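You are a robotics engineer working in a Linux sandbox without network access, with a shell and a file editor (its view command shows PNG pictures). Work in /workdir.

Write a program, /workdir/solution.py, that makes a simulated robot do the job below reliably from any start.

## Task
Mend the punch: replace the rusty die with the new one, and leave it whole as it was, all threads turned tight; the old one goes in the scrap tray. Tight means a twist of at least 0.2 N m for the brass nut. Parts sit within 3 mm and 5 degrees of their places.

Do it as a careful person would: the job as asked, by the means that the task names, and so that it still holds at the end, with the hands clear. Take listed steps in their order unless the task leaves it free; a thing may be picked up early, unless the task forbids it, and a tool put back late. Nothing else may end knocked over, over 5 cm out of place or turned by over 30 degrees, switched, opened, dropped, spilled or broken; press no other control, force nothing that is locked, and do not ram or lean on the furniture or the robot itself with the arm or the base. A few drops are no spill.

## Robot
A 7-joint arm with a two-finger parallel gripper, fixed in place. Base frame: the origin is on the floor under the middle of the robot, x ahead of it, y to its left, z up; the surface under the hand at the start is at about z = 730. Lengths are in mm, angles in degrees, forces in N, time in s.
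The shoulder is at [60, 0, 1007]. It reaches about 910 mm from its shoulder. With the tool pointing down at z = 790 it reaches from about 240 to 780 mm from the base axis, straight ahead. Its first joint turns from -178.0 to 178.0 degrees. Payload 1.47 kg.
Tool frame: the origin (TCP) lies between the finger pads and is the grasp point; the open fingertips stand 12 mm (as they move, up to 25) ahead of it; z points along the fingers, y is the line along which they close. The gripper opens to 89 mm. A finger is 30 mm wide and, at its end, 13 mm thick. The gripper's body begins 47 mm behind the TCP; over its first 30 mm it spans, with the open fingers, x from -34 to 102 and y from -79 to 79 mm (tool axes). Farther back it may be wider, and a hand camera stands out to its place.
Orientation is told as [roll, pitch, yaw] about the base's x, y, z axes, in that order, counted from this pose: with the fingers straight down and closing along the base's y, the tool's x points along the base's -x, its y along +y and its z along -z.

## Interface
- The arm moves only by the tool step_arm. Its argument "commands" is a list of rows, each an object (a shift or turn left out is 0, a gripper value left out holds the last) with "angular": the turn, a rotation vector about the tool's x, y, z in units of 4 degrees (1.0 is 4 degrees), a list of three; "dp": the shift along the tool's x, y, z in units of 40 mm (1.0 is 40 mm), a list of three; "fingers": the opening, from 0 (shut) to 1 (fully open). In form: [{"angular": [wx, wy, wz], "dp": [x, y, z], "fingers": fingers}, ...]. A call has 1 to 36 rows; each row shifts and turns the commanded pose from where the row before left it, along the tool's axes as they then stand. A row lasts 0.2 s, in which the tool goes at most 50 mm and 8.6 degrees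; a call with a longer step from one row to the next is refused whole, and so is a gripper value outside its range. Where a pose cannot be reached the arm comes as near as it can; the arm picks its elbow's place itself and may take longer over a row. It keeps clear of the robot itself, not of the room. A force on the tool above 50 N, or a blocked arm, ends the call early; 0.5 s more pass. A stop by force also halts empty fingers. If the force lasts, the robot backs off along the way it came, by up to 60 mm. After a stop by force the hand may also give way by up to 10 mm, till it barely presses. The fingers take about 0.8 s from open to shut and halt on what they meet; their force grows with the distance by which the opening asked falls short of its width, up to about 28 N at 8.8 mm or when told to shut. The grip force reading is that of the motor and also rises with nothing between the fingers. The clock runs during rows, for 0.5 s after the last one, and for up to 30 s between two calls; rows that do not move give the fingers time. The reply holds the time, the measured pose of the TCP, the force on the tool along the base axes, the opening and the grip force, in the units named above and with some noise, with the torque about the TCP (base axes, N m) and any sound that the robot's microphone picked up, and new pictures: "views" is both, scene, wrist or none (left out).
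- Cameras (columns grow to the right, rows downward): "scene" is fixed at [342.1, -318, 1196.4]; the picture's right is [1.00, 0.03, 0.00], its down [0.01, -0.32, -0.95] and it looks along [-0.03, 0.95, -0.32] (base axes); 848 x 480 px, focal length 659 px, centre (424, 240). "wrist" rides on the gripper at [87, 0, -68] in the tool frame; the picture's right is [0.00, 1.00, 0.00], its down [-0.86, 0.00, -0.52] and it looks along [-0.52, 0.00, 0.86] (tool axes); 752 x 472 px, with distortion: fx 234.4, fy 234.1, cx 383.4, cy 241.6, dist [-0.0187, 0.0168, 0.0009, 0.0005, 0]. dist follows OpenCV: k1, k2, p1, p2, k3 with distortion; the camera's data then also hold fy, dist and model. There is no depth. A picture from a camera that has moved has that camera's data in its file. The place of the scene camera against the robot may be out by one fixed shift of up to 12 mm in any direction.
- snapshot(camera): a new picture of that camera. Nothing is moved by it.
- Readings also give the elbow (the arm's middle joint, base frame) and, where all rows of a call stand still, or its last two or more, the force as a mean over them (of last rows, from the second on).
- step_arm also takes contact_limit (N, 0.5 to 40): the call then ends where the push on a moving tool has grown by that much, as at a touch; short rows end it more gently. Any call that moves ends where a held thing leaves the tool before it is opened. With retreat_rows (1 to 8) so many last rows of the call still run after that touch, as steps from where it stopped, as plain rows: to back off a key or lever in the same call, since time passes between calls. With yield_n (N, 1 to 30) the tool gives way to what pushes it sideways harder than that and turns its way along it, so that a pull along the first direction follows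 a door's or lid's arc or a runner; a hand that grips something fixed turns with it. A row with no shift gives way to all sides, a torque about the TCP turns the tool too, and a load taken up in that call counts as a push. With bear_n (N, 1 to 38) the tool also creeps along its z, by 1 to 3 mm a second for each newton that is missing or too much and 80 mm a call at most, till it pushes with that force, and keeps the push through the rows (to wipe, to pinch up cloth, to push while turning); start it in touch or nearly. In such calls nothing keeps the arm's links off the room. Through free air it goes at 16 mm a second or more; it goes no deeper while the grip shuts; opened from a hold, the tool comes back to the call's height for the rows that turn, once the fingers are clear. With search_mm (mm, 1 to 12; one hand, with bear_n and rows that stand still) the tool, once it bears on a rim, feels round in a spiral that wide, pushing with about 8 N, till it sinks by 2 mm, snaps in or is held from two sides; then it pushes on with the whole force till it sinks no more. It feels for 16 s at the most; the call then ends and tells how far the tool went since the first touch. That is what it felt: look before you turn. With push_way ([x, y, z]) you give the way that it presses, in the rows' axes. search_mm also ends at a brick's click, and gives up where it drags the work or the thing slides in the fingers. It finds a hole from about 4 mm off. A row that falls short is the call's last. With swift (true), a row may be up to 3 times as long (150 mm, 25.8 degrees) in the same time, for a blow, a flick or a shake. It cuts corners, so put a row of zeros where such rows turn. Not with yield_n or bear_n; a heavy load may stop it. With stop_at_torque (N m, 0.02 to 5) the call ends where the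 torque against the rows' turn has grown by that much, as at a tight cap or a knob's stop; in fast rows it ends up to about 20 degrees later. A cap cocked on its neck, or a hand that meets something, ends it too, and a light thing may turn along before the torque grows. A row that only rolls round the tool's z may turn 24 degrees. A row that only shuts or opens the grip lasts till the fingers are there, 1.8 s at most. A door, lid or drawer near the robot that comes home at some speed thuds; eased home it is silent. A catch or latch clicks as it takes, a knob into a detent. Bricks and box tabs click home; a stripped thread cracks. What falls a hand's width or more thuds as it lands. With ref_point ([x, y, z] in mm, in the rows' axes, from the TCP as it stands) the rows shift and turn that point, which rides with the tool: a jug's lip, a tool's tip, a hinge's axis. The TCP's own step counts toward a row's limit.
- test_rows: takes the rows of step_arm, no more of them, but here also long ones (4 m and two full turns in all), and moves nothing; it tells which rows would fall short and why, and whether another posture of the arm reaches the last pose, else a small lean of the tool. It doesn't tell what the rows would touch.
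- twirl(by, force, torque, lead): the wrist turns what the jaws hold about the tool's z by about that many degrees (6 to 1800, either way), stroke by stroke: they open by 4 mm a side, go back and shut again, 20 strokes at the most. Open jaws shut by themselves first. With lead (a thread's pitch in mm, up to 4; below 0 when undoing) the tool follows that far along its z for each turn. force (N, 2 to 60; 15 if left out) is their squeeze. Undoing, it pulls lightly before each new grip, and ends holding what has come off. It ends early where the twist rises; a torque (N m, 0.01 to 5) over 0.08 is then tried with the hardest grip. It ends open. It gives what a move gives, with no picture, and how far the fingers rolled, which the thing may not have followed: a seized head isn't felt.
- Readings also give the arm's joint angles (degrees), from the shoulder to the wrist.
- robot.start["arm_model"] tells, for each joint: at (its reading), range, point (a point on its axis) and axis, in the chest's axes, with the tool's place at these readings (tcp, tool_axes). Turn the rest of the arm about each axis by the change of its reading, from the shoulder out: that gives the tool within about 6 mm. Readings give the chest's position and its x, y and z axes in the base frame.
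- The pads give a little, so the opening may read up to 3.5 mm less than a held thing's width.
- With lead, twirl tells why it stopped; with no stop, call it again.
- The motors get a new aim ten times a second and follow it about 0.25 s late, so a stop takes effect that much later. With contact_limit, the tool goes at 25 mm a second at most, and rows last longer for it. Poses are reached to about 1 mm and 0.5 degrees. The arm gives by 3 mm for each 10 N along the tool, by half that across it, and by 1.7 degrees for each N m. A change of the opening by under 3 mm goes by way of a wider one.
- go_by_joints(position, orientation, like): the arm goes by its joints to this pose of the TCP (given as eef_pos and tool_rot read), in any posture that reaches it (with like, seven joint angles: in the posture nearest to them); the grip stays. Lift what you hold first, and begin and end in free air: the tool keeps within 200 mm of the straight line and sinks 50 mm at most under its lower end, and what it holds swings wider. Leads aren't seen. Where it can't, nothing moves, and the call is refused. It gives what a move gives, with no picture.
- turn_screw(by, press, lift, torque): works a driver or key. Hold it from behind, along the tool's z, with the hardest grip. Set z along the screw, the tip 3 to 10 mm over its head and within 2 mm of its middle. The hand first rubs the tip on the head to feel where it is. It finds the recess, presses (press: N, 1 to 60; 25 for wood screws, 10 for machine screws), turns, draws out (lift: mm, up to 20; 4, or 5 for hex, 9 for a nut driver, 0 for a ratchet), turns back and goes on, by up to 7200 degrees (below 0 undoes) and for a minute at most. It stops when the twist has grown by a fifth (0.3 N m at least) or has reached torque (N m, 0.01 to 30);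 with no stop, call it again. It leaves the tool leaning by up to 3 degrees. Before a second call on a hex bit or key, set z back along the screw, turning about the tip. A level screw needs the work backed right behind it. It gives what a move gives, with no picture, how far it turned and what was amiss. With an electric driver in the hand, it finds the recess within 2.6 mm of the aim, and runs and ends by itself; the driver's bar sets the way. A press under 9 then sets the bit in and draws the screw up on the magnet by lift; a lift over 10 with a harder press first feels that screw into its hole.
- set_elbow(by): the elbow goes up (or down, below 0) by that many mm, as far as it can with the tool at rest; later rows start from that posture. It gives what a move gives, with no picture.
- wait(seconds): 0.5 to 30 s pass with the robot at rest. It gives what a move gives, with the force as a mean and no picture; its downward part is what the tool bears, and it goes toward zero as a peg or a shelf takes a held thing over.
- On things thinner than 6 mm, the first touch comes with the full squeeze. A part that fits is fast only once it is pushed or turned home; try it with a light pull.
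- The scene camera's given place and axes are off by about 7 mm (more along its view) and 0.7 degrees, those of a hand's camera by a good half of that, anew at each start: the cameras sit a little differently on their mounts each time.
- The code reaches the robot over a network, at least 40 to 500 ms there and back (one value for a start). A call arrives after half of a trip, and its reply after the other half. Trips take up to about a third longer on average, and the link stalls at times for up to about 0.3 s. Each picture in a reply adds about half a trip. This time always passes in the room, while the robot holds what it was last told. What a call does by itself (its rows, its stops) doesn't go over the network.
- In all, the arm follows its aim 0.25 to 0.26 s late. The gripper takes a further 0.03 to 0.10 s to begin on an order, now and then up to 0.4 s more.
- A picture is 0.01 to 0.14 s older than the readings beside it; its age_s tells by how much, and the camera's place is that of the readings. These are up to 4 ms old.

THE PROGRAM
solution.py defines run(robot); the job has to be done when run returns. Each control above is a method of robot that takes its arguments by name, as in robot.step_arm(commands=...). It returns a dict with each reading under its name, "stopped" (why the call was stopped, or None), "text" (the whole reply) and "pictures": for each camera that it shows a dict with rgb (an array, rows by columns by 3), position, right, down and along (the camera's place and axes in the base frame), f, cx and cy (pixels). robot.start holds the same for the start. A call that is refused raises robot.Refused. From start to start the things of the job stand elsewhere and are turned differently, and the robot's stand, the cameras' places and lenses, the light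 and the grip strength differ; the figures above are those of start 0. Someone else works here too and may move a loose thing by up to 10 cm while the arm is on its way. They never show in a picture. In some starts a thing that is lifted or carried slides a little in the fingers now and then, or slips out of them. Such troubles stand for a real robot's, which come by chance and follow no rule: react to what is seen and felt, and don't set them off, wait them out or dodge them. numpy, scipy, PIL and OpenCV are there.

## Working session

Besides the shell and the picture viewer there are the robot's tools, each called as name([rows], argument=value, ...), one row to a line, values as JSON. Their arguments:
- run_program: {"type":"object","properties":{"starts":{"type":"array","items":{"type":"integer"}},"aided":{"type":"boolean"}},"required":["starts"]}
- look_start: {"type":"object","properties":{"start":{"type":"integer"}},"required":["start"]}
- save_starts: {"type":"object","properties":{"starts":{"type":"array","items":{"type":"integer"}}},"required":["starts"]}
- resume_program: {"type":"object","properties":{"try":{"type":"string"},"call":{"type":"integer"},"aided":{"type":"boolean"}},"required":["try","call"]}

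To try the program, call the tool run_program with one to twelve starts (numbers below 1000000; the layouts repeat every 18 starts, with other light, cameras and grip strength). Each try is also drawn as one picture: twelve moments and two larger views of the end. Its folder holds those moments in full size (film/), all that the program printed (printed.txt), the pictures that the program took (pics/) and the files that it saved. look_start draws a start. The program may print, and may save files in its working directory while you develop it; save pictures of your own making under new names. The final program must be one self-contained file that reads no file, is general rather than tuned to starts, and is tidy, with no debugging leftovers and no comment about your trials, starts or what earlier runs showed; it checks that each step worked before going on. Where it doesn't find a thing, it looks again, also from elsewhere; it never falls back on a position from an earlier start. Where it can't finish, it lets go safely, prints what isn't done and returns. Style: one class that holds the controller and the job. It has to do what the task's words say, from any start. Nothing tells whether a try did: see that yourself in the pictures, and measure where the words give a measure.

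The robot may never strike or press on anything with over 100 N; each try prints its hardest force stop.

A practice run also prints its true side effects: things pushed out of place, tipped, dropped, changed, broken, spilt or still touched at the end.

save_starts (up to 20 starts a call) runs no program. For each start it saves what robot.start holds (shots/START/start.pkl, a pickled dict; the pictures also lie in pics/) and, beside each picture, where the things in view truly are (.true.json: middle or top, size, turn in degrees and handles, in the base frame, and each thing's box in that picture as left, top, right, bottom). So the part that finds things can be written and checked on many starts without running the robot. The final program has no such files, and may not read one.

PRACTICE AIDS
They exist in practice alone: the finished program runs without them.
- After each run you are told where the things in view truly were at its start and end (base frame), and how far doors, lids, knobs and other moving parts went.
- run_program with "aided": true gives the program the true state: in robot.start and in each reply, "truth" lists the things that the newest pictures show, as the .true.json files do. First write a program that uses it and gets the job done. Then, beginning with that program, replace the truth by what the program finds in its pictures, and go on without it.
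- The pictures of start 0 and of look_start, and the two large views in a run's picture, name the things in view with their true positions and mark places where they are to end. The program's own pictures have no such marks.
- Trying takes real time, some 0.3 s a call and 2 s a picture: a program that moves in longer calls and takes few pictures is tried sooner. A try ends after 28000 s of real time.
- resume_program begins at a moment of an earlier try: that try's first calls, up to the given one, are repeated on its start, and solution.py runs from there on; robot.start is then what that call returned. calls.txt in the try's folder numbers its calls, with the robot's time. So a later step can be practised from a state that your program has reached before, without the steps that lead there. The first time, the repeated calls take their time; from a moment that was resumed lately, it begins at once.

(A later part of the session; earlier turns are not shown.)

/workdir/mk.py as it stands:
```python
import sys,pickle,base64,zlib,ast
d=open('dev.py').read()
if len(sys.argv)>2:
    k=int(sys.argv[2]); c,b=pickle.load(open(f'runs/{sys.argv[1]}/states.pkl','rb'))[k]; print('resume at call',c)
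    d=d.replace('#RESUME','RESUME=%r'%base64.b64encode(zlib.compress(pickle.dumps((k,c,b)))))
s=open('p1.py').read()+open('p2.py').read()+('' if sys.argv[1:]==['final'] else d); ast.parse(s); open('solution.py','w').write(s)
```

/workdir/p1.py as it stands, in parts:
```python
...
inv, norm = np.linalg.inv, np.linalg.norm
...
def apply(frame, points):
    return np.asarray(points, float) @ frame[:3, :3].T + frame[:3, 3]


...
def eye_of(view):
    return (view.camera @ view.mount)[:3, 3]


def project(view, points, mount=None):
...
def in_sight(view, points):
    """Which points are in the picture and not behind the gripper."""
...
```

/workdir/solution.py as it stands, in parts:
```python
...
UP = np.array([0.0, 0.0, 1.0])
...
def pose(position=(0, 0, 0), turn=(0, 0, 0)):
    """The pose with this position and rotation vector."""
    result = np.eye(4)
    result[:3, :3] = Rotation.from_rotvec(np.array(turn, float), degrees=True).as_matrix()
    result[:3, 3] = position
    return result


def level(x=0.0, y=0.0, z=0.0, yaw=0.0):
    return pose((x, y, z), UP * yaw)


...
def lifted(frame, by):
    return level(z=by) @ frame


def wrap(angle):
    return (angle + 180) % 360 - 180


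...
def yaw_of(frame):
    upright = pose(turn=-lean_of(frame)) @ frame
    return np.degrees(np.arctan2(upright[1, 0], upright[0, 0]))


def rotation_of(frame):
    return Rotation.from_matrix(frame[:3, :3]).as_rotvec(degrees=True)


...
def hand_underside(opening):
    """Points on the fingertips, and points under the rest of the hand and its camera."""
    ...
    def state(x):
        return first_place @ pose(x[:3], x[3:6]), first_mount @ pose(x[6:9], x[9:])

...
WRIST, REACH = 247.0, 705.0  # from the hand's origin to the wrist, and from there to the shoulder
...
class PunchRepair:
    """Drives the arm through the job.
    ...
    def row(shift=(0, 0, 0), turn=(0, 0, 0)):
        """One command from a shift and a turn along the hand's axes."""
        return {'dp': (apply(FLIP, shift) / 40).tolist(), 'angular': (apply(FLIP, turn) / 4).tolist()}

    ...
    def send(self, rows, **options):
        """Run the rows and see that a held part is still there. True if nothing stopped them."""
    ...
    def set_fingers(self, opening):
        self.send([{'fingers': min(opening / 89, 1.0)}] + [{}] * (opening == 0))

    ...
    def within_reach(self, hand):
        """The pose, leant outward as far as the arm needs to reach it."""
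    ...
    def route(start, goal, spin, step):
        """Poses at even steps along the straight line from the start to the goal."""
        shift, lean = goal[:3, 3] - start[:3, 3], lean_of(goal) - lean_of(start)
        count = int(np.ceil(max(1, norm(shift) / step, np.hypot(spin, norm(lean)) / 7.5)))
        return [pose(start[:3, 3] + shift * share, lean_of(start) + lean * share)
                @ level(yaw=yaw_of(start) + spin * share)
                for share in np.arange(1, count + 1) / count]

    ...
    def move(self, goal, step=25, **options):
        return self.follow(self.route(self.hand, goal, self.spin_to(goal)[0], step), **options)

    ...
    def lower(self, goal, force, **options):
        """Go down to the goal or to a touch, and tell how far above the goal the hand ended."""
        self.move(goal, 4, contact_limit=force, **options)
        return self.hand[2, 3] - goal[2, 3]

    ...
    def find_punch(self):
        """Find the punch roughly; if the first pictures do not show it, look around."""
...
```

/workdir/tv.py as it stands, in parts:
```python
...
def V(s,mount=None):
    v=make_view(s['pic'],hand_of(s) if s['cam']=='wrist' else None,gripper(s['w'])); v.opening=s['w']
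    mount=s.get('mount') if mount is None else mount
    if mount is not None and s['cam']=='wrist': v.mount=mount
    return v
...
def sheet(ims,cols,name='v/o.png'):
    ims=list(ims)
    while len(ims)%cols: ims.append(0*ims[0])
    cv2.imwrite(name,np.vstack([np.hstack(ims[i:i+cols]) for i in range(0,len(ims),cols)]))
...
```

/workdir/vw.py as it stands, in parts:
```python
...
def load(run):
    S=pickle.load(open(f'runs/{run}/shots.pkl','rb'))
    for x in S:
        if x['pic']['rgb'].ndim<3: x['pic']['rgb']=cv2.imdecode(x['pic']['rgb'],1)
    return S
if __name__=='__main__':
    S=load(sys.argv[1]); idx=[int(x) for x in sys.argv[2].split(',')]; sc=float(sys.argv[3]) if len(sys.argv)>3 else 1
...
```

```bash
cd /workdir && for d in runs/029_*; do echo $d; cat $d/printed.txt | head -20; done; ls runs | tail -30; nproc; free -g
```

```text
runs/029_start120
nut wild [-200.   22.] -> [-314.   10.    7.] 0
nut wild [-156.    0.] -> [-153.  -57.    7.] 180
new die wild [209.   6.] -> [215.  29.  30.] 90
head level [-93.   6.] -> [-208. -299. -710.] 114
pad wild [185.  15.] -> [197. -86.   7.] 180
rusty die wild [72. -3.] -> [164. -34.   9.] 180
The punch has its new die, and the rusty one is in the scrap tray.
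runs/029_start121
nut level [-108.   22.] -> [-110.   21.    7.] 0
nut level [102.  -2.] -> [121.  -2.  14.] 90
new die level [-42.  21.] -> [-157.  207.    9.] 0
head wild [-200.    7.] -> [-258.  -56.   22.] 90
pad wild [-207.    2.] -> [-184.    4.   15.] 7
rusty die wild [-191.    5.] -> [-210.   56.    9.] 0
The punch has its new die, and the rusty one is in the scrap tray.
runs/029_start122
nut wild [-65.   3.] -> [-48. 210.   7.] 0
nut wild [213.  25.] -> [155.  30.   7.] 180
Trying again: the new die slipped out of the fingers.
new die level [-80.  35.] -> [-153.  129.    9.] 180
head wild [204.   8.] -> [247.  46.  22.] 180
pad level [111. -16.] -> [121. -45.  13.] 15
rusty die wild [180.  13.] -> [177.  22.  18.] 18
The punch has its new die, and the rusty one is in the scrap tray.
runs/029_start123
nut level [-71. -13.] -> [-183.  -14.    7.] 180
nut wild [-197.   37.] -> [-189.    7.   13.] 152
new die level [-78.   4.] -> [-213.   18.   15.] 15
head wild [-182.   32.] -> [-154.   63.   22.] 0
pad level [-71.   0.] -> [-88.  -7.  52.] 48
rusty die wild [-174.    8.] -> [-188.   28.   35.] 16
The punch has its new die, and the rusty one is in the scrap tray.
runs/029_start124
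nut level [-62.  22.] -> [ 19. 100.  14.] 90
nut level [99. -0.] -> [205.  -6.   7.] 180
new die wild [198.  39.] -> [239.  41.   9.] 0
head wild [219.  24.] -> [168.  58.  23.] 3
pad wild [172.  37.] -> [190.  23.  33.] 3
rusty die wild [179.  36.] -> [221.  47.  43.] 6
The punch has its new die, and the rusty one is in the scrap tray.
runs/029_start125
nut level [-78. -14.] -> [-183.  -15.    7.] 180
Stopped: the nut slipped out of the fingers. Not done: n, d, h, p, r.
runs/029_start126
nut wild [156.  12.] -> [133.   6.   7.] 180
nut wild [177.  31.] -> [182.   7.   7.] 0
new die wild [214.   8.] -> [158. -59.   9.] 180
head wild [50. 13.] -> [ 15. 181.  22.] 0
pad wild [182.  10.] -> [163.  69.   7.] 0
rusty die wild [174.   3.] -> [299. -45.   9.] 180
The punch has its new die, and the rusty one is in the scrap tray.
runs/029_start127
nut wild [-165.   37.] -> [-95. -77.   7.] 180
nut level [97. 23.] -> [187.   5.   7.] 180
new die wild [65.  7.] -> [ 126. -145.    9.] 0
head level [-41.  31.] -> [-46.  66.  22.] 94
pad level [-113.   -6.] -> [-168.   43.    7.] 180
lost rusty die
The punch has its new die, and the rusty one is in the scrap tray.
runs/029_start128
nut level [-97.  29.] -> [-158.   27.    7.] 180
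nut level [76. -8.] -> [208.  21.  13.] 90
new die level [-103.   23.] -> [-147.   55.   18.] 161
head wild [-159.   15.] -> [-181.  118.   28.] 28
pad wild [-75.  11.] -> [-200. -104.    7.] 180
rusty die level [-42.  15.] -> [-112.  216.   25.] 90
The punch has its new die, and the rusty one is in the scrap tray.
runs/029_start130
nut level [-75. -18.] -> [-146.  -24.    7.] 180
nut wild [152.  31.] -> [150. 101.   7.] 180
Trying again: the new die slipped out of the fingers.
Trying again: the new die slipped out of the fingers.
new die wild [207.   8.] -> [219. -55.   9.] 180
head wild [-152.    6.] -> [-139.   39.   23.] 1
pad level [-84. -25.] -> [-107. -106.    7.] 180
rusty die level [-71. -24.] -> [-142.  -86.    9.] 180
The punch has its new die, and the rusty one is in the scrap tray.
runs/029_start131
nut wild [194.   6.] -> [195.   8.   7.] 0
nut wild [ 63. -16.] -> [1475.   79. -716.] 90
new die wild [201.   4.] -> [158.  19.   9.] 180
head level [-98.  25.] -> [-86.  83.  22.] 180
pad wild [-184.   21.] -> [-195.   14.    7.] 0
rusty die wild [176.  34.] -> [409.  57.   9.] 0
The punch has its new die, and the rusty one is in the scrap tray.
runs/029_start132
nut level [-91.  -6.] -> [-92.  -6.  15.] 0
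nut level [89.  6.] -> [91.  4. 15.] 0
new die wild [-218.   23.] -> [-281.   97.   13.] 0
head level [102.   6.] -> [  75. -109.   22.] 180
pad wild [177.  27.] -> [202.  30.   7.] 0
rusty die wild [174.  19.] -> [-21. 110.   9.] 180
The punch has its new die, and the rusty one is in the scrap tray.
027_start10
027_start2
027_start5
027_start6
027_start7
027_start8
028_start101
028_start102
028_start103
028_start104
028_start105
028_start106
028_start107
028_start111
028_start112
028_start117
028_start118
028_start119
029_start120
029_start121
029_start122
029_start123
029_start124
029_start125
029_start126
029_start127
029_start128
029_start130
029_start131
029_start132
2
               total        used        free      shared  buff/cache   available
Mem:               3           0           3           0           0           3
Swap:              0           0           0
```

```bash
cd /workdir && cat vw.py; cat > ds.py <<'EOF'
import glob,pickle
from tv import *
def drops(pat='029*'):
    for r in sorted(glob.glob('runs/'+pat)):
        S=load(r[5:]); G={}
        for s in S:
            if 'drop' in s: G.setdefault(s['drop'][0],[]).append(s)
        for k,g in G.items(): yield r[5:],k,g
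if __name__=='__main__':
    ims={}
    for r,k,g in drops():
        n,name,t,known,wood=g[0]['drop']
        if t['centre'][2]<700: continue
        best=None
        for s in g[3:]:
            v=V(s); c=project(v,np.array(t['centre'],float)); d=norm(eye_of(v)-t['centre'])
            if in_sight(v,np.array([t['centre']],float))[0] and (best is None or norm(c-v.centre)<best[0]): best=(norm(c-v.centre),v,c,d)
        if best is None: continue
        _,v,c,d=best; half={'nut':30,'pad':85,'head':85}.get(name,55)*234/d
        im=cv2.getRectSubPix(np.ascontiguousarray(v.rgb[:,:,::-1]).astype(np.uint8),(int(2*half),int(2*half)),(float(c[0]),float(c[1])))
        im=cv2.resize(im,(300,300),interpolation=cv2.INTER_CUBIC); cv2.putText(im,f"{r[-3:]}/{k} t{t['tilt']}",(3,15),0,.55,(255,0,0),2)
        ims.setdefault(name.split()[-1],[]).append(im)
    sheet(ims['die'],6,'v/die.png'); sheet(ims['pad']+ims['head'],6,'v/pad.png'); sheet([cv2.resize(i,(225,225)) for i in ims['nut']],8,'v/nut.png')
EOF
python ds.py
```

```text
import sys,pickle,cv2,numpy as np
def load(run):
    S=pickle.load(open(f'runs/{run}/shots.pkl','rb'))
    for x in S:
        if x['pic']['rgb'].ndim<3: x['pic']['rgb']=cv2.imdecode(x['pic']['rgb'],1)
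    return S
if __name__=='__main__':
    S=load(sys.argv[1]); idx=[int(x) for x in sys.argv[2].split(',')]; sc=float(sys.argv[3]) if len(sys.argv)>3 else 1
    box=[int(x) for x in sys.argv[4].split(',')] if len(sys.argv)>4 else None
    cols=int(sys.argv[5]) if len(sys.argv)>5 else 2
    ims=[]
    for i in idx:
        im=S[i]['pic']['rgb'][:,:,::-1]
        if box: im=im[box[1]:box[3],box[0]:box[2]]
        im=cv2.resize(np.ascontiguousarray(im),None,fx=sc,fy=sc,interpolation=cv2.INTER_CUBIC)
        cv2.putText(im,f"{i} {S[i]['tag']}",(5,20),0,0.6,(0,0,255),2); ims.append(im)
    H=max(i.shape[0] for i in ims);W=max(i.shape[1] for i in ims)
    ims=[cv2.copyMakeBorder(i,0,H-i.shape[0],0,W-i.shape[1],0) for i in ims]
    cols=min(cols,len(ims))
    while len(ims)%cols: ims.append(np.zeros_like(ims[0]))
    cv2.imwrite('v/o.png',np.vstack([np.hstack(ims[r:r+cols]) for r in range(0,len(ims),cols)]))
```

View /workdir/v/die.png

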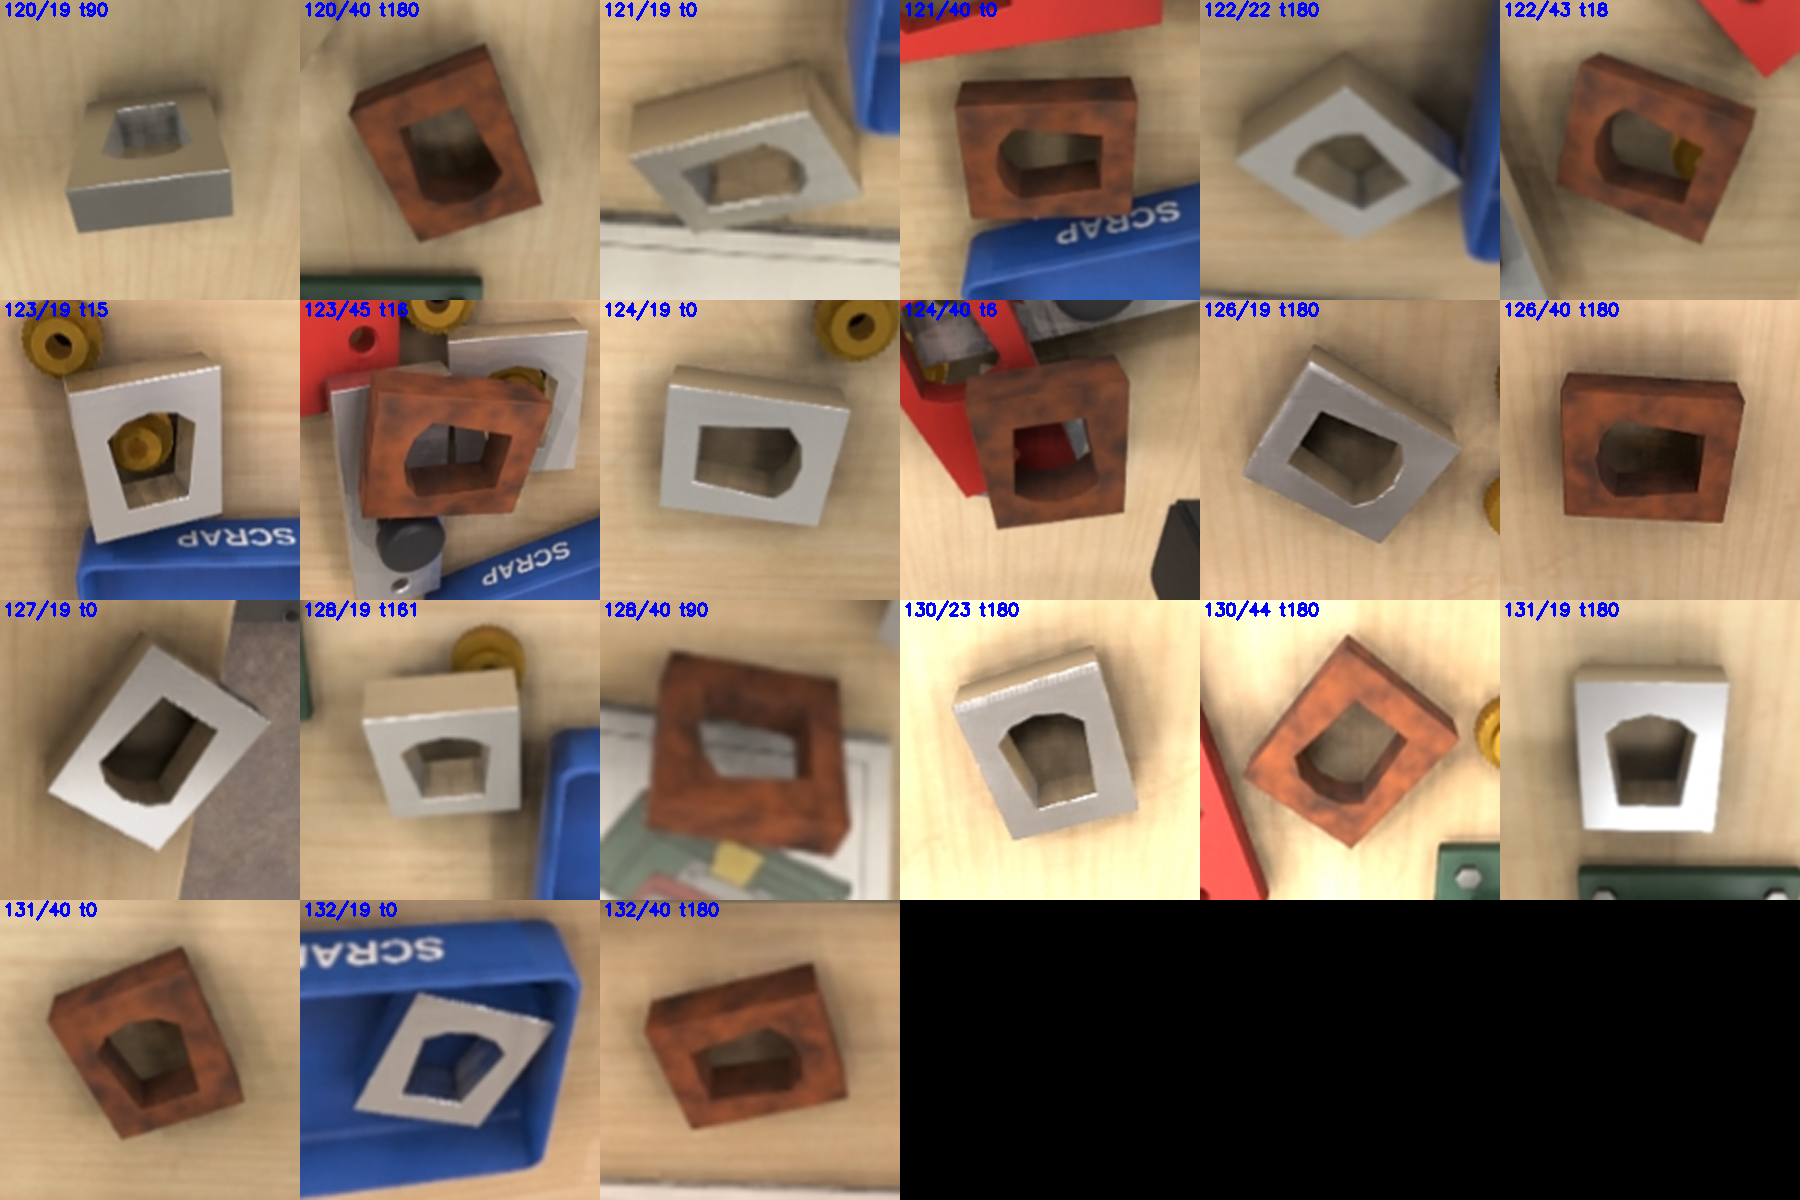

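View /workdir/v/pad.png

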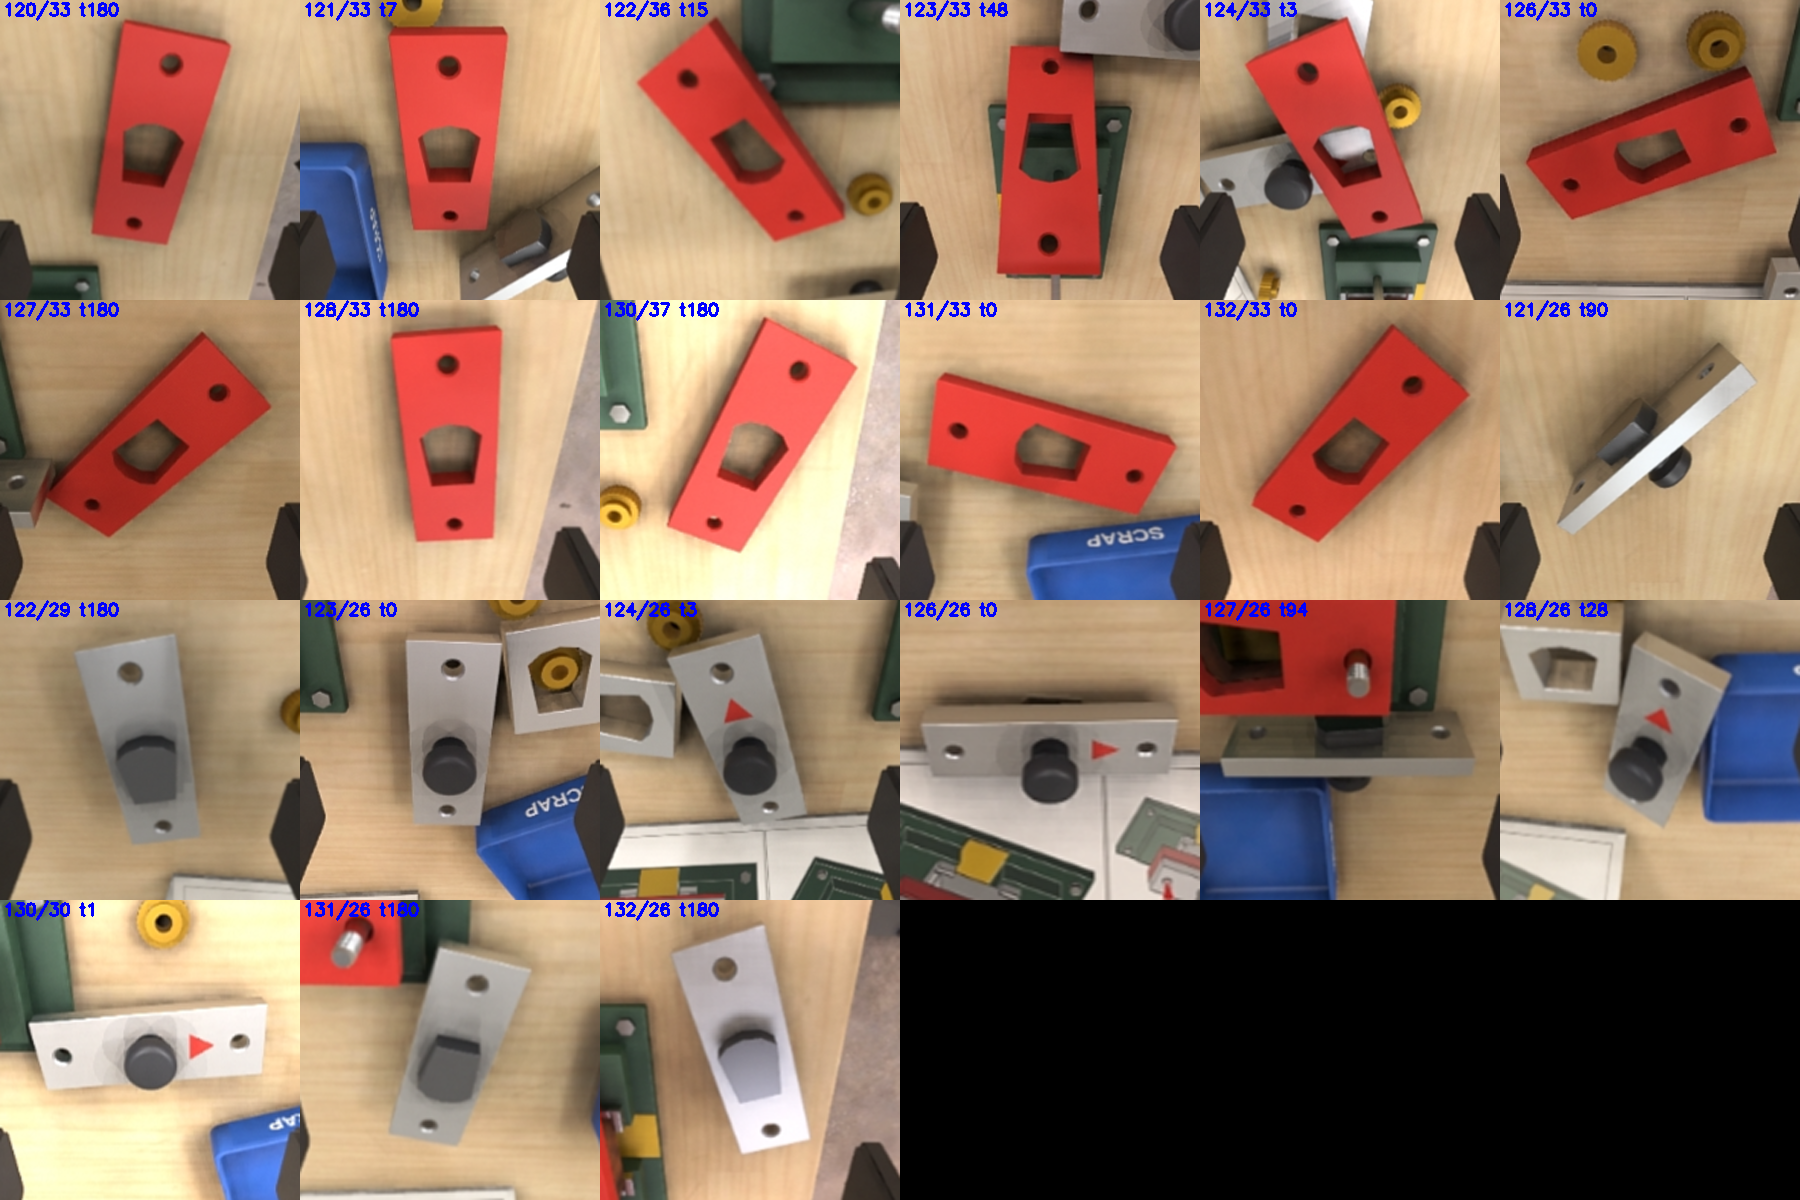

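View /workdir/v/nut.png

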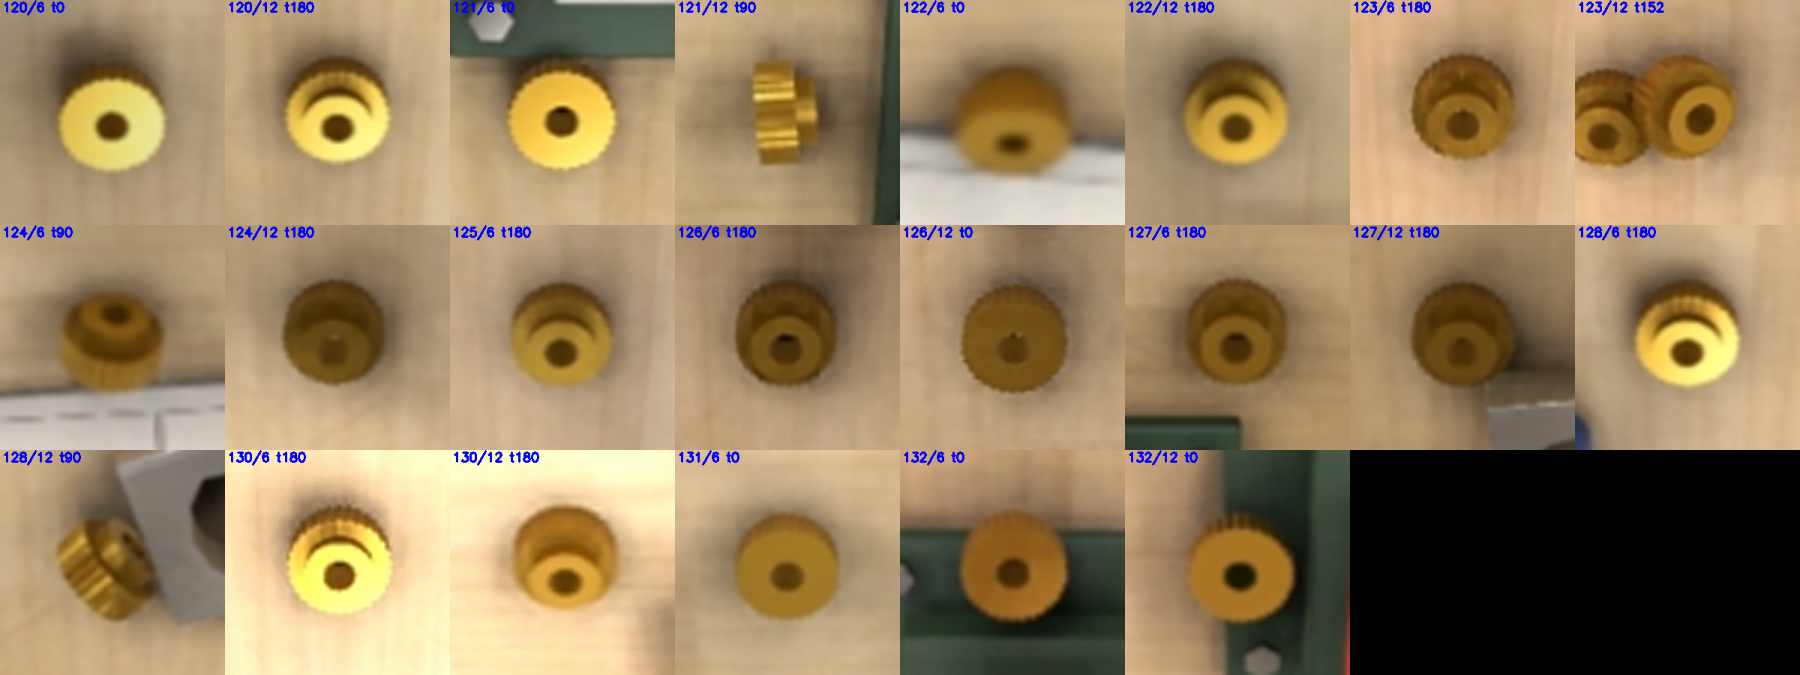

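```bash
cd /workdir && python - <<'EOF'
import pickle,glob
from tv import *
f=sorted(glob.glob('shots/*/start.pkl'))[0]; s=pickle.load(open(f,'rb')); print(s.keys()); print(s['arm_model'])
for r in sorted(glob.glob('runs/027*')+glob.glob('runs/028*')):
    st=pickle.load(open(r+'/states.pkl','rb'))
    if 6 not in st: continue
    j=pickle.loads(st[6][1]); P=inv(j['punch'])
    print(r[9:],'sh',np.round(apply(P,j['shoulder']))[:2],[(t.name[:6],np.round((P@t.place)[:2,3]).astype(int).tolist()) for t in j['things'][2:]])
EOF
grep -h "lift_clear" runs/028_start102/log.txt | cut -c1-150
```

```text
dict_keys(['stopped', 'text', 'clock', 'eef_pos', 'tool_rot', 'force', 'torque', 'gripper_width', 'finger_force', 'joint angles', 'elbow', 'chest position', 'chest axes', 'pictures', 'arm_model'])
{'at': [79.5, -23.94, -0.11, 127.68, -0.05, 76.27, -100.6], 'range': [[-175.0, 175.0], [-116.0, 118.0], [-175.0, 175.0], [-3.0, 181.0], [-175.0, 175.0], [-95.0, 178.0], [-175.0, 175.0]], 'point': [[60.0, 0.0, 0.0], [60.0, 0.0, 0.0], [38.3, -116.9, 267.8], [47.2, -69.8, 289.1], [111.7, 275.4, 283.1], [111.7, 275.4, 283.1], [125.7, 350.1, 186.1]], 'axis': [[0.0, 0.0, 1.0], [-0.9832, 0.1823, 0.0], [-0.074, -0.399, 0.9139], [-0.9829, 0.1839, 0.0007], [0.1785, 0.9549, -0.2374], [-0.983, 0.1837, -0.0001], [0.0001, -0.0001, -1.0]], 'slides': [False, False, False, False, False, False, False], 'tcp': [125.7, 350.0, 36.3], 'tool_axes': [[-1.0, -0.0003, -0.0001], [-0.0003, 1.0, -0.0001], [0.0001, -0.0001, -1.0]]}
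start0 sh [ 133. -477.] [('pad', [-211, -80]), ('head', [191, -90]), ('nut', [-150, -10]), ('nut', [171, -1]), ('new di', [86, 138]), ('scrap ', [-250, 110])]
start1 sh [ 283. -478.] [('pad', [-260, -79]), ('head', [190, -79]), ('nut', [151, 1]), ('nut', [-150, -59]), ('new di', [229, 38]), ('scrap ', [12, 134])]
start10 sh [ 240. -360.] [('pad', [-199, -80]), ('head', [191, -81]), ('nut', [150, 1]), ('nut', [-151, 1]), ('new di', [144, 103]), ('scrap ', [-250, 110])]
start2 sh [ 282. -428.] [('pad', [261, -40]), ('head', [-210, -90]), ('nut', [151, -40]), ('nut', [-150, -20]), ('new di', [192, 58]), ('scrap ', [-250, 110])]
start5 sh [ 133. -478.] [('pad', [200, -80]), ('head', [-192, -82]), ('nut', [150, -1]), ('nut', [-152, 1]), ('new di', [171, 130]), ('scrap ', [-250, 111])]
start6 sh [ 282. -478.] [('pad', [300, 0]), ('head', [188, -90]), ('nut', [-151, -58]), ('nut', [169, 0]), ('new di', [256, 114]), ('scrap ', [-250, 110])]
start7 sh [ 282. -427.] [('pad', [139, -99]), ('head', [-201, -90]), ('nut', [-150, -9]), ('nut', [171, -19]), ('new di', [235, 68]), ('scrap ', [-250, 110])]
start8 sh [ 183. -428.] [('pad', [-201, -81]), ('head', [190, -90]), ('nut', [150, 0]), ('nut', [-149, 1]), ('new di', [55, -101]), ('scrap ', [-250, 110])]
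start101 sh [ 183. -528.] [('pad', [329, -9]), ('head', [201, 71]), ('nut', [-150, -30]), ('nut', [-198, -98]), ('new di', [177, -41]), ('scrap ', [-250, 110])]
start102 sh [ 232. -428.] [('pad', [-190, -89]), ('head', [140, -100]), ('nut', [151, -1]), ('nut', [-150, -1]), ('new di', [-38, 161]), ('scrap ', [-251, 110])]
start103 sh [ 132. -428.] [('pad', [-261, -52]), ('head', [191, 9]), ('nut', [-151, 0]), ('nut', [-148, -81]), ('new di', [215, -102]), ('scrap ', [-250, 110])]
start104 sh [ 183. -528.] [('pad', [301, 0]), ('head', [190, -90]), ('nut', [-149, -29]), ('nut', [170, 0]), ('new di', [166, 106]), ('scrap ', [-250, 110])]
start105 sh [ 232. -478.] [('pad', [130, -100]), ('head', [-211, -90]), ('nut', [151, -1]), ('nut', [-150, -20]), ('new di', [261, -53]), ('scrap ', [-249, 106])]
start106 sh [ 190. -360.] [('pad', [-261, -29]), ('head', [190, -41]), ('nut', [-150, 0]), ('nut', [-150, -80]), ('new di', [222, 67]), ('scrap ', [-250, 109])]
start107 sh [ 232. -527.] [('pad', [300, 1]), ('head', [190, -89]), ('nut', [-150, -61]), ('nut', [171, -1]), ('new di', [282, 176]), ('scrap ', [-249, 109])]
start112 sh [ 333. -428.] [('pad', [261, -1]), ('head', [-190, -90]), ('nut', [150, 0]), ('nut', [149, -79]), ('new di', [84, 133]), ('scrap ', [-250, 110])]
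start117 sh [ 291. -359.] [('pad', [-210, -90]), ('head', [190, -80]), ('nut', [149, 1]), ('nut', [-170, 1]), ('new di', [186, 107]), ('scrap ', [52, 138])]
start118 sh [ 240. -360.] [('pad', [-201, -81]), ('head', [190, -78]), ('nut', [149, 0]), ('nut', [-150, 0]), ('new di', [144, 103]), ('scrap ', [-250, 110])]
start119 sh [ 182. -527.] [('pad', [332, -11]), ('head', [191, 70]), ('nut', [-150, -29]), ('nut', [-199, -100]), ('new di', [177, -41]), ('scrap ', [-250, 110])]
#112 186.3 unscrew.lift_clear.rise n1 (-50.0,0.5,113.5|97.9,t0.1) F 0.0 0.2 -0.7 Tz -0.04 w 26.5 q7 -143 
#199 351.4 pick.lift_clear.rise n9 (-1.0,1.0,121.4|-0.1,t0.4) F 0.4 -0.1 -2.2 Tz 0.01 w 44.2 q7 -54 
#214 380.4 pick.lift_clear.rise n10 (-0.7,1.4,111.5|-0.2,t0.1) F -0.3 -0.2 -1.3 Tz -0.03 w 50.0 q7 -53 
#231 413.6 pick.lift_clear.rise n4 (-0.0,-0.7,67.9|-0.3,t0.1) F -0.5 -0.1 -2.8 Tz 0.03 w 50.0 q7 -49 
#251 459.1 pick.lift_clear.rise n3 (-38.0,162.7,39.0|157.0,t0.2) F 0.8 0.0 -3.3 Tz 0.02 w 50.1 q7 134 
#272 500.9 pick.lift_clear.rise n3 (-190.9,-90.3,36.8|0.0,t0.1) F 0.1 1.3 -1.0 Tz 0.01 w 50.0 q7 -29 
#291 534.3 pick.lift_clear.rise n3 (142.4,-101.1,48.5|0.0,t0.1) F -0.6 0.3 -2.3 Tz -0.04 w 43.9 q7 -76 
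#311 567.8 pick.lift_clear.rise n3 (149.9,-1.4,39.8|-89.9,t0.5) F 0.0 -0.3 -0.3 Tz 0.01 w 26.7 q7 12 
#397 712.7 pick.lift_clear.rise n3 (-148.9,-1.8,39.5|-30.0,t0.4) F 0.1 -0.3 -0.1 Tz -0.05 w 26.5 q7 -7 
```

```bash
cd /workdir && python - <<'EOF'
import glob,cv2,numpy as np
ims=[]
for r in sorted(glob.glob('runs/027*')+glob.glob('runs/028*'))[:16]:
    m=cv2.imread(r+'/map.png')
    if m is None: continue
    m=np.ascontiguousarray(np.transpose(m,(1,0,2))[::-1][70:210,30:250]); m=cv2.resize(m,None,fx=2,fy=2,interpolation=cv2.INTER_NEAREST); cv2.putText(m,r[14:],(3,15),0,.6,(255,255,255),2); ims.append(m)
while len(ims)%4: ims.append(0*ims[0])
cv2.imwrite('v/o.png',np.vstack([np.hstack(ims[i:i+4]) for i in range(0,len(ims),4)]))
EOF
```

```text
[ WARN:0@0.073] global loadsave.cpp:275 findDecoder imread_('runs/028_start111/map.png'): can't open/read file: check file path/integrity
```

View /workdir/v/o.png

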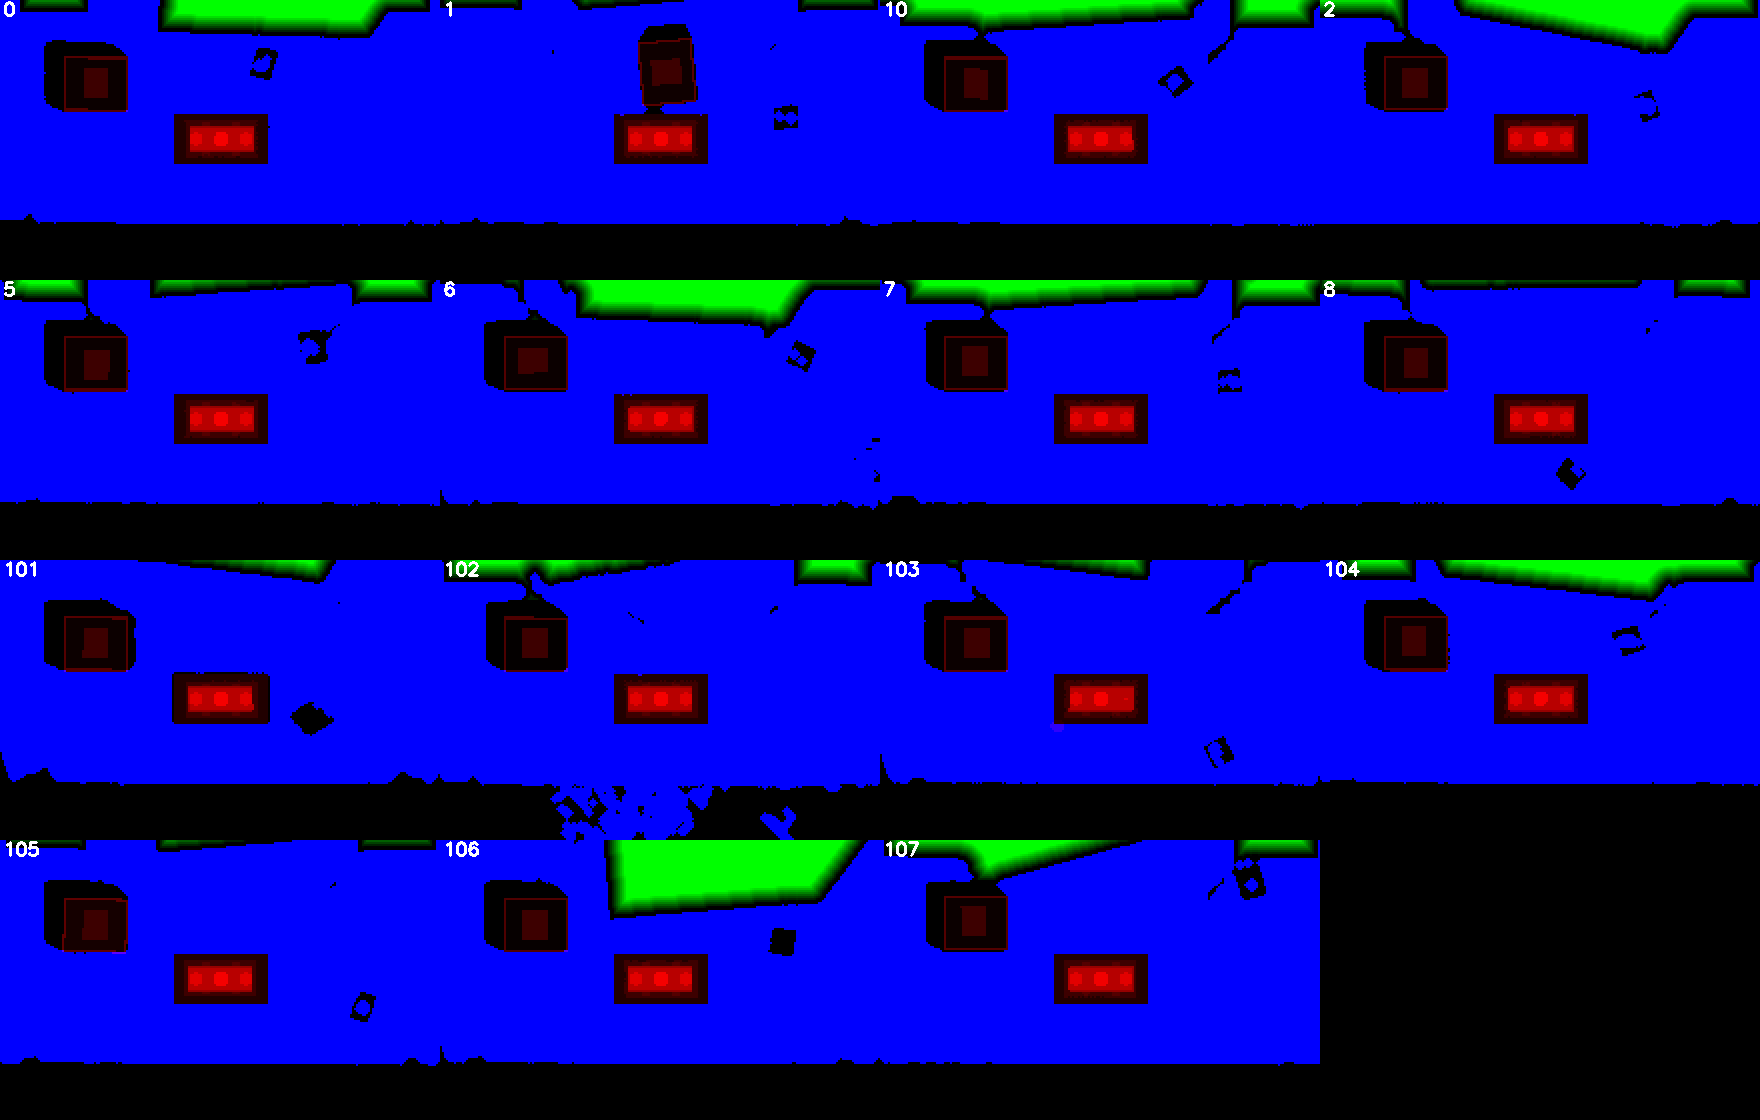

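```bash
cd /workdir && cat > exp.py <<'EOF'

def _exp(self):
    self.punch=self.find_punch(); R=self.robot
    first=True
    for u,v in ((170,-60),(-170,-60)):
        for yaw in range(0,360,30):
            base=self.within_reach(self.punch@level(u,v,170,yaw))
            self.move(base,40); q0=np.round(self.state['joint angles'])
            goal=base@pose(turn=(0,70,0))
            rows=[];last=self.hand
            for p in self.route(last,goal,0,25):
                c=inv(last)@p; last=p; rows.append(self.row(c[:3,3],rotation_of(c)))
            t=R.test_rows(commands=rows)
            if first: print(t); first=False
            out=base[:3,3]-self.shoulder; rel=wrap(yaw_of(base)-np.degrees(np.arctan2(out[1],out[0])))
            t0=self.state['clock']; ok=self.send(rows)
            e=inv(self.hand)@goal
            print(u,yaw,'rel %.0f'%rel,'wd %.0f'%norm(apply(goal,UP*WRIST)-self.shoulder),q0,'->',np.round(self.state['joint angles']),'elbow',self.state['elbow'][2],'err %.1f %.1f'%(norm(e[:3,3]),norm(rotation_of(e))),'dt %.1f'%(self.state['clock']-t0),(self.state['stopped'] or '')[:80],'|',t['text'][:150].replace('\n',' '))
            self.move(base)
PunchRepair.steps=lambda self:[('x',lambda:_exp(self))]
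EOF
python mk.py && cat exp.py >> solution.py
```

```text
(no output)
```

run_program(starts=[0], aided=true)

```text
start 0: the program ran to its end; ended at 197 s after 98 calls; force stops 0; side effects: none; picture: runs/030_start0/film.png
truly, at the start (base frame, mm): die middle [464.0, 469.0, 739.0], turned -152.0 degrees; stripper pad middle [304.0, 431.0, 777.0], turned -45.0 degrees; punch head middle [304.0, 431.0, 795.0], turned -45.0 degrees; brass nut middle [269.0, 467.0, 803.0], turned -45.0 degrees; brass nut middle [339.0, 396.0, 803.0], turned -45.0 degrees; rusty die middle [304.0, 431.0, 761.0], turned -45.0 degrees; scrap tray top [205.0, 686.0, 734.0], turned -45.0 degrees
truly, at the end (base frame, mm): die middle [464.0, 469.0, 739.0], turned -152.0 degrees; stripper pad middle [304.0, 431.0, 777.0], turned -45.0 degrees; punch head middle [304.0, 431.0, 795.0], turned -45.0 degrees; brass nut middle [269.0, 467.0, 803.0], turned -45.0 degrees; brass nut middle [339.0, 396.0, 803.0], turned -45.0 degrees; rusty die middle [304.0, 431.0, 761.0], turned -45.0 degrees; scrap tray top [205.0, 686.0, 734.0], turned -45.0 degrees; scrap tray middle [205.0, 686.0, 745.0], turned -45.0 degrees; leaflet middle [579.0, 583.0, 863.0], turned -47.0 degrees
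139.   75.   79. -147.] elbow 1292.2 err 1.3 0.4 dt 2.9  | every row is in reach
-170 0 rel -126 wd 423 [ 61.  13.  21. 113.  -5.  55. -51.] -> [  34.   16.   26.  131.   86.   60. -142.] elbow 1276.8 err 3.3 0.4 dt 2.9  | every row is in reach
-170 30 rel -96 wd 542 [ 56.  14.  27. 113.  -8.  55. -79.] -> [  28.   35.   34.  107.   49.   76. -132.] elbow 1220.6 err 1.4 0.2 dt 3.5  | every row is in reach
-170 60 rel -66 wd 645 [  52.   14.   30.  113.   -8.   55. -108.] -> [  39.   56.   34.   72.   26.  103. -128.] elbow 1134.0 err 0.3 0.2 dt 2.9  | every row is in reach
-170 90 rel -36 wd 715 [  49.   15.   34.  113.  -10.   55. -137.] -> [  63.   76.   31.   20.    5.  135. -138.] elbow 1036.1 err 0.9 12.4 dt 2.6  | would fall short: row 9, 10 (row 9: the arm is stretched; short by 0.0 mm and 5.0 degrees; no clear posture reaches the last pose from here; it does w
-170 120 rel -6 wd 745 [  46.   16.   38.  113.  -12.   56. -166.] -> [  74.   71.   27.   22.  -17.  135. -168.] elbow 1058.3 err 0.5 23.9 dt 2.3  | would fall short: row 7, 8, 9, 10 (row 7: the arm is stretched; short by 0.0 mm and 3.0 degrees; no clear posture reaches the last pose from here)
-170 150 rel 24 wd 732 [ 64.  13.  18. 113.  -5.  55. 159.] -> [ 87.  71.   8.  22. -24. 135. 158.] elbow 1054.2 err 0.6 19.4 dt 2.3  | would fall short: row 8, 9, 10 (row 8: the arm is stretched; short by 0.0 mm and 5.0 degrees; no clear posture reaches the last pose from here; it doe
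-170 180 rel 54 wd 677 [ 63.  13.  18. 112.  -5.  55. 129.] -> [ 98.  63.   4.  48. -45. 127. 140.] elbow 1093.3 err 1.1 0.5 dt 2.9  | every row is in reach
-170 210 rel 84 wd 585 [ 60.  13.  22. 113.  -6.  55. 100.] -> [ 95.  39.  12.  92. -60. 102. 141.] elbow 1202.7 err 1.9 0.1 dt 2.9  | every row is in reach
-170 240 rel 114 wd 470 [ 56.  14.  26. 113.  -8.  55.  71.] -> [ 85.  21.  22. 122. -82.  80. 142.] elbow 1261.5 err 1.1 0.7 dt 2.7  | every row is in reach
-170 270 rel 144 wd 353 [ 52.  14.  31. 113.  -9.  55.  42.] -> [  66.    7.   31.  142. -114.   56.  147.] elbow 1295.7 err 1.0 0.1 dt 2.7  | every row is in reach
-170 300 rel 174 wd 285 [ 51.  14.  31. 113.  -9.  55.  13.] -> [  47.    1.   36.  146. -168.   37.  173.] elbow 1300.1 err 0.7 0.3 dt 3.2  | every row is in reach
-170 330 rel -156 wd 317 [ 14.  43.  81. 110. -46.  70.   7.] -> [ -19.   85.   78.  136. -149.   15.   57.] elbow 1021.9 err 0.3 0.5 dt 2.7  | every row is in reach
The punch has its new die, and the rusty one is in the scrap tray.
```

```bash
cd /workdir && cut -c1-220 runs/030_start0/printed.txt | head -16
```

```text
{'stopped': None, 'text': 'every row is in reach', 'every row is in reach': '', 'truth': [{'name': 'die', 'centre': [464.0, 469.0, 739.0], 'size': [60.0, 50.0, 18.0], 'yaw': -152.0, 'tilt': 0, 'foot_top_z': [730.0, 748.0
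170 0 rel -85 wd 498 [ 58.  -4. -18. 133.  -2.  51. -94.] -> [  36.   27.  -28.  114.   59.  103. -152.] elbow 1248.1 err 1.8 0.3 dt 3.5  | every row is in reach
170 30 rel -55 wd 585 [  59.   -5.  -20.  134.   -2.   50. -124.] -> [  35.   42.  -22.   87.   43.  120. -159.] elbow 1190.7 err 1.2 0.7 dt 2.7  | every row is in reach
170 60 rel -25 wd 637 [  65.   -5.  -25.  134.   -3.   51. -153.] -> [  37.   54.  -13.   63.   24.  133. -169.] elbow 1134.4 err 1.1 0.6 dt 3.5  | every row is in reach
170 90 rel 5 wd 650 [ 30.  -5.   9. 134.   1.  51. 174.] -> [ 49.  59. -14.  54.   2. 137. 169.] elbow 1115.3 err 1.3 0.5 dt 2.9  | every row is in reach
170 120 rel 35 wd 623 [ 50.  -5. -11. 134.  -1.  51. 145.] -> [ 59.  49.  -9.  73. -21. 123. 154.] elbow 1162.6 err 0.9 0.7 dt 2.7  | every row is in reach
170 150 rel 65 wd 557 [ 49.  -5. -10. 134.  -1.  51. 115.] -> [ 66.  34.  -3.  98. -40. 106. 149.] elbow 1218.0 err 1.5 0.5 dt 2.6  | every row is in reach
170 180 rel 95 wd 460 [ 47.  -4.  -7. 134.  -1.  51.  85.] -> [ 64.  18.   6. 124. -60.  89. 147.] elbow 1269.2 err 1.7 0.4 dt 2.8  | every row is in reach
170 210 rel 125 wd 342 [ 48.  -5.  -8. 134.  -1.  51.  56.] -> [ 47.   1.  22. 148. -85.  70. 148.] elbow 1302.4 err 2.0 0.5 dt 2.8  | every row is in reach
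170 240 rel 155 wd 230 [ 45.  -5.  -5. 134.  -1.  51.  25.] -> [  23.  -16.   32.  162. -127.   42.  160.] elbow 1302.3 err 1.1 0.5 dt 3.0  | every row is in reach
170 270 rel -175 wd 190 [ 46.  -5.  -7. 134.  -1.  51.  -5.] -> [ 70.  25. -39. 170. -15. -83.  13.] elbow 1254.9 err 2.2 0.3 dt 2.7  | every row is in reach
170 300 rel -145 wd 267 [ 34.  -5.   5. 134.   1.  51. -36.] -> [  50.  -11.  -32.  159.  108.   51. -152.] elbow 1304.4 err 1.1 0.5 dt 2.7  | every row is in reach
170 330 rel -115 wd 386 [ 36.  -5.   3. 134.   0.  51. -66.] -> [  28.    8.  -19.  139.   75.   79. -147.] elbow 1292.2 err 1.3 0.4 dt 2.9  | every row is in reach
-170 0 rel -126 wd 423 [ 61.  13.  21. 113.  -5.  55. -51.] -> [  34.   16.   26.  131.   86.   60. -142.] elbow 1276.8 err 3.3 0.4 dt 2.9  | every row is in reach
-170 30 rel -96 wd 542 [ 56.  14.  27. 113.  -8.  55. -79.] -> [  28.   35.   34.  107.   49.   76. -132.] elbow 1220.6 err 1.4 0.2 dt 3.5  | every row is in reach
-170 60 rel -66 wd 645 [  52.   14.   30.  113.   -8.   55. -108.] -> [  39.   56.   34.   72.   26.  103. -128.] elbow 1134.0 err 0.3 0.2 dt 2.9  | every row is in reach
```

```bash
cd /workdir && cat > exp.py <<'EOF'

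def _exp(self):
    self.punch=self.find_punch(); R=self.robot
    base=self.punch@level(170,-60,150,-30)
    self.move(base,40)
    for w,leans in ((26,[(0,0),(0,15),(0,30),(0,50),(0,65),(0,72),(0,78),(0,-15),(0,-30),(0,-38),(20,0),(35,0),(45,0)]),(50,[(0,0),(0,70),(30,0),(45,0),(25,50),(25,-20)]),(64,[(0,0),(0,70),(30,0)])):
        self.set_fingers(w)
        for roll,pitch in leans:
            g=lifted(base,-90)@pose(turn=(roll,0,0))@pose(turn=(0,pitch,0))
            self.move(lifted(g,30)); self.move(g)
            self.lower(lifted(g,-50),2); self.send([{}]*4,bear_n=2) if pitch==0 and roll==0 else None
            r=R.wait(seconds=0.8); self.state=r
            F=np.array(r['force']);T=np.array(r['torque']); H=self.hand
            arm=np.cross(F,T)/max(F@F,1e-6)*1000
            tips,rest=hand_underside(self.opening)
            print(w,roll,pitch,'z %.1f'%(H[2,3]-730),'tips %.1f rest %.1f'%(apply(H,tips)[:,2].min()-730,apply(H,rest)[:,2].min()-730),'F',F,'arm',np.round(level(yaw=-yaw_of(base))[:3,:3]@arm))
            self.move(lifted(self.hand,40))
PunchRepair.steps=lambda self:[('x',lambda:_exp(self))]
EOF
python mk.py && cat exp.py >> solution.py
```

```text
(no output)
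```

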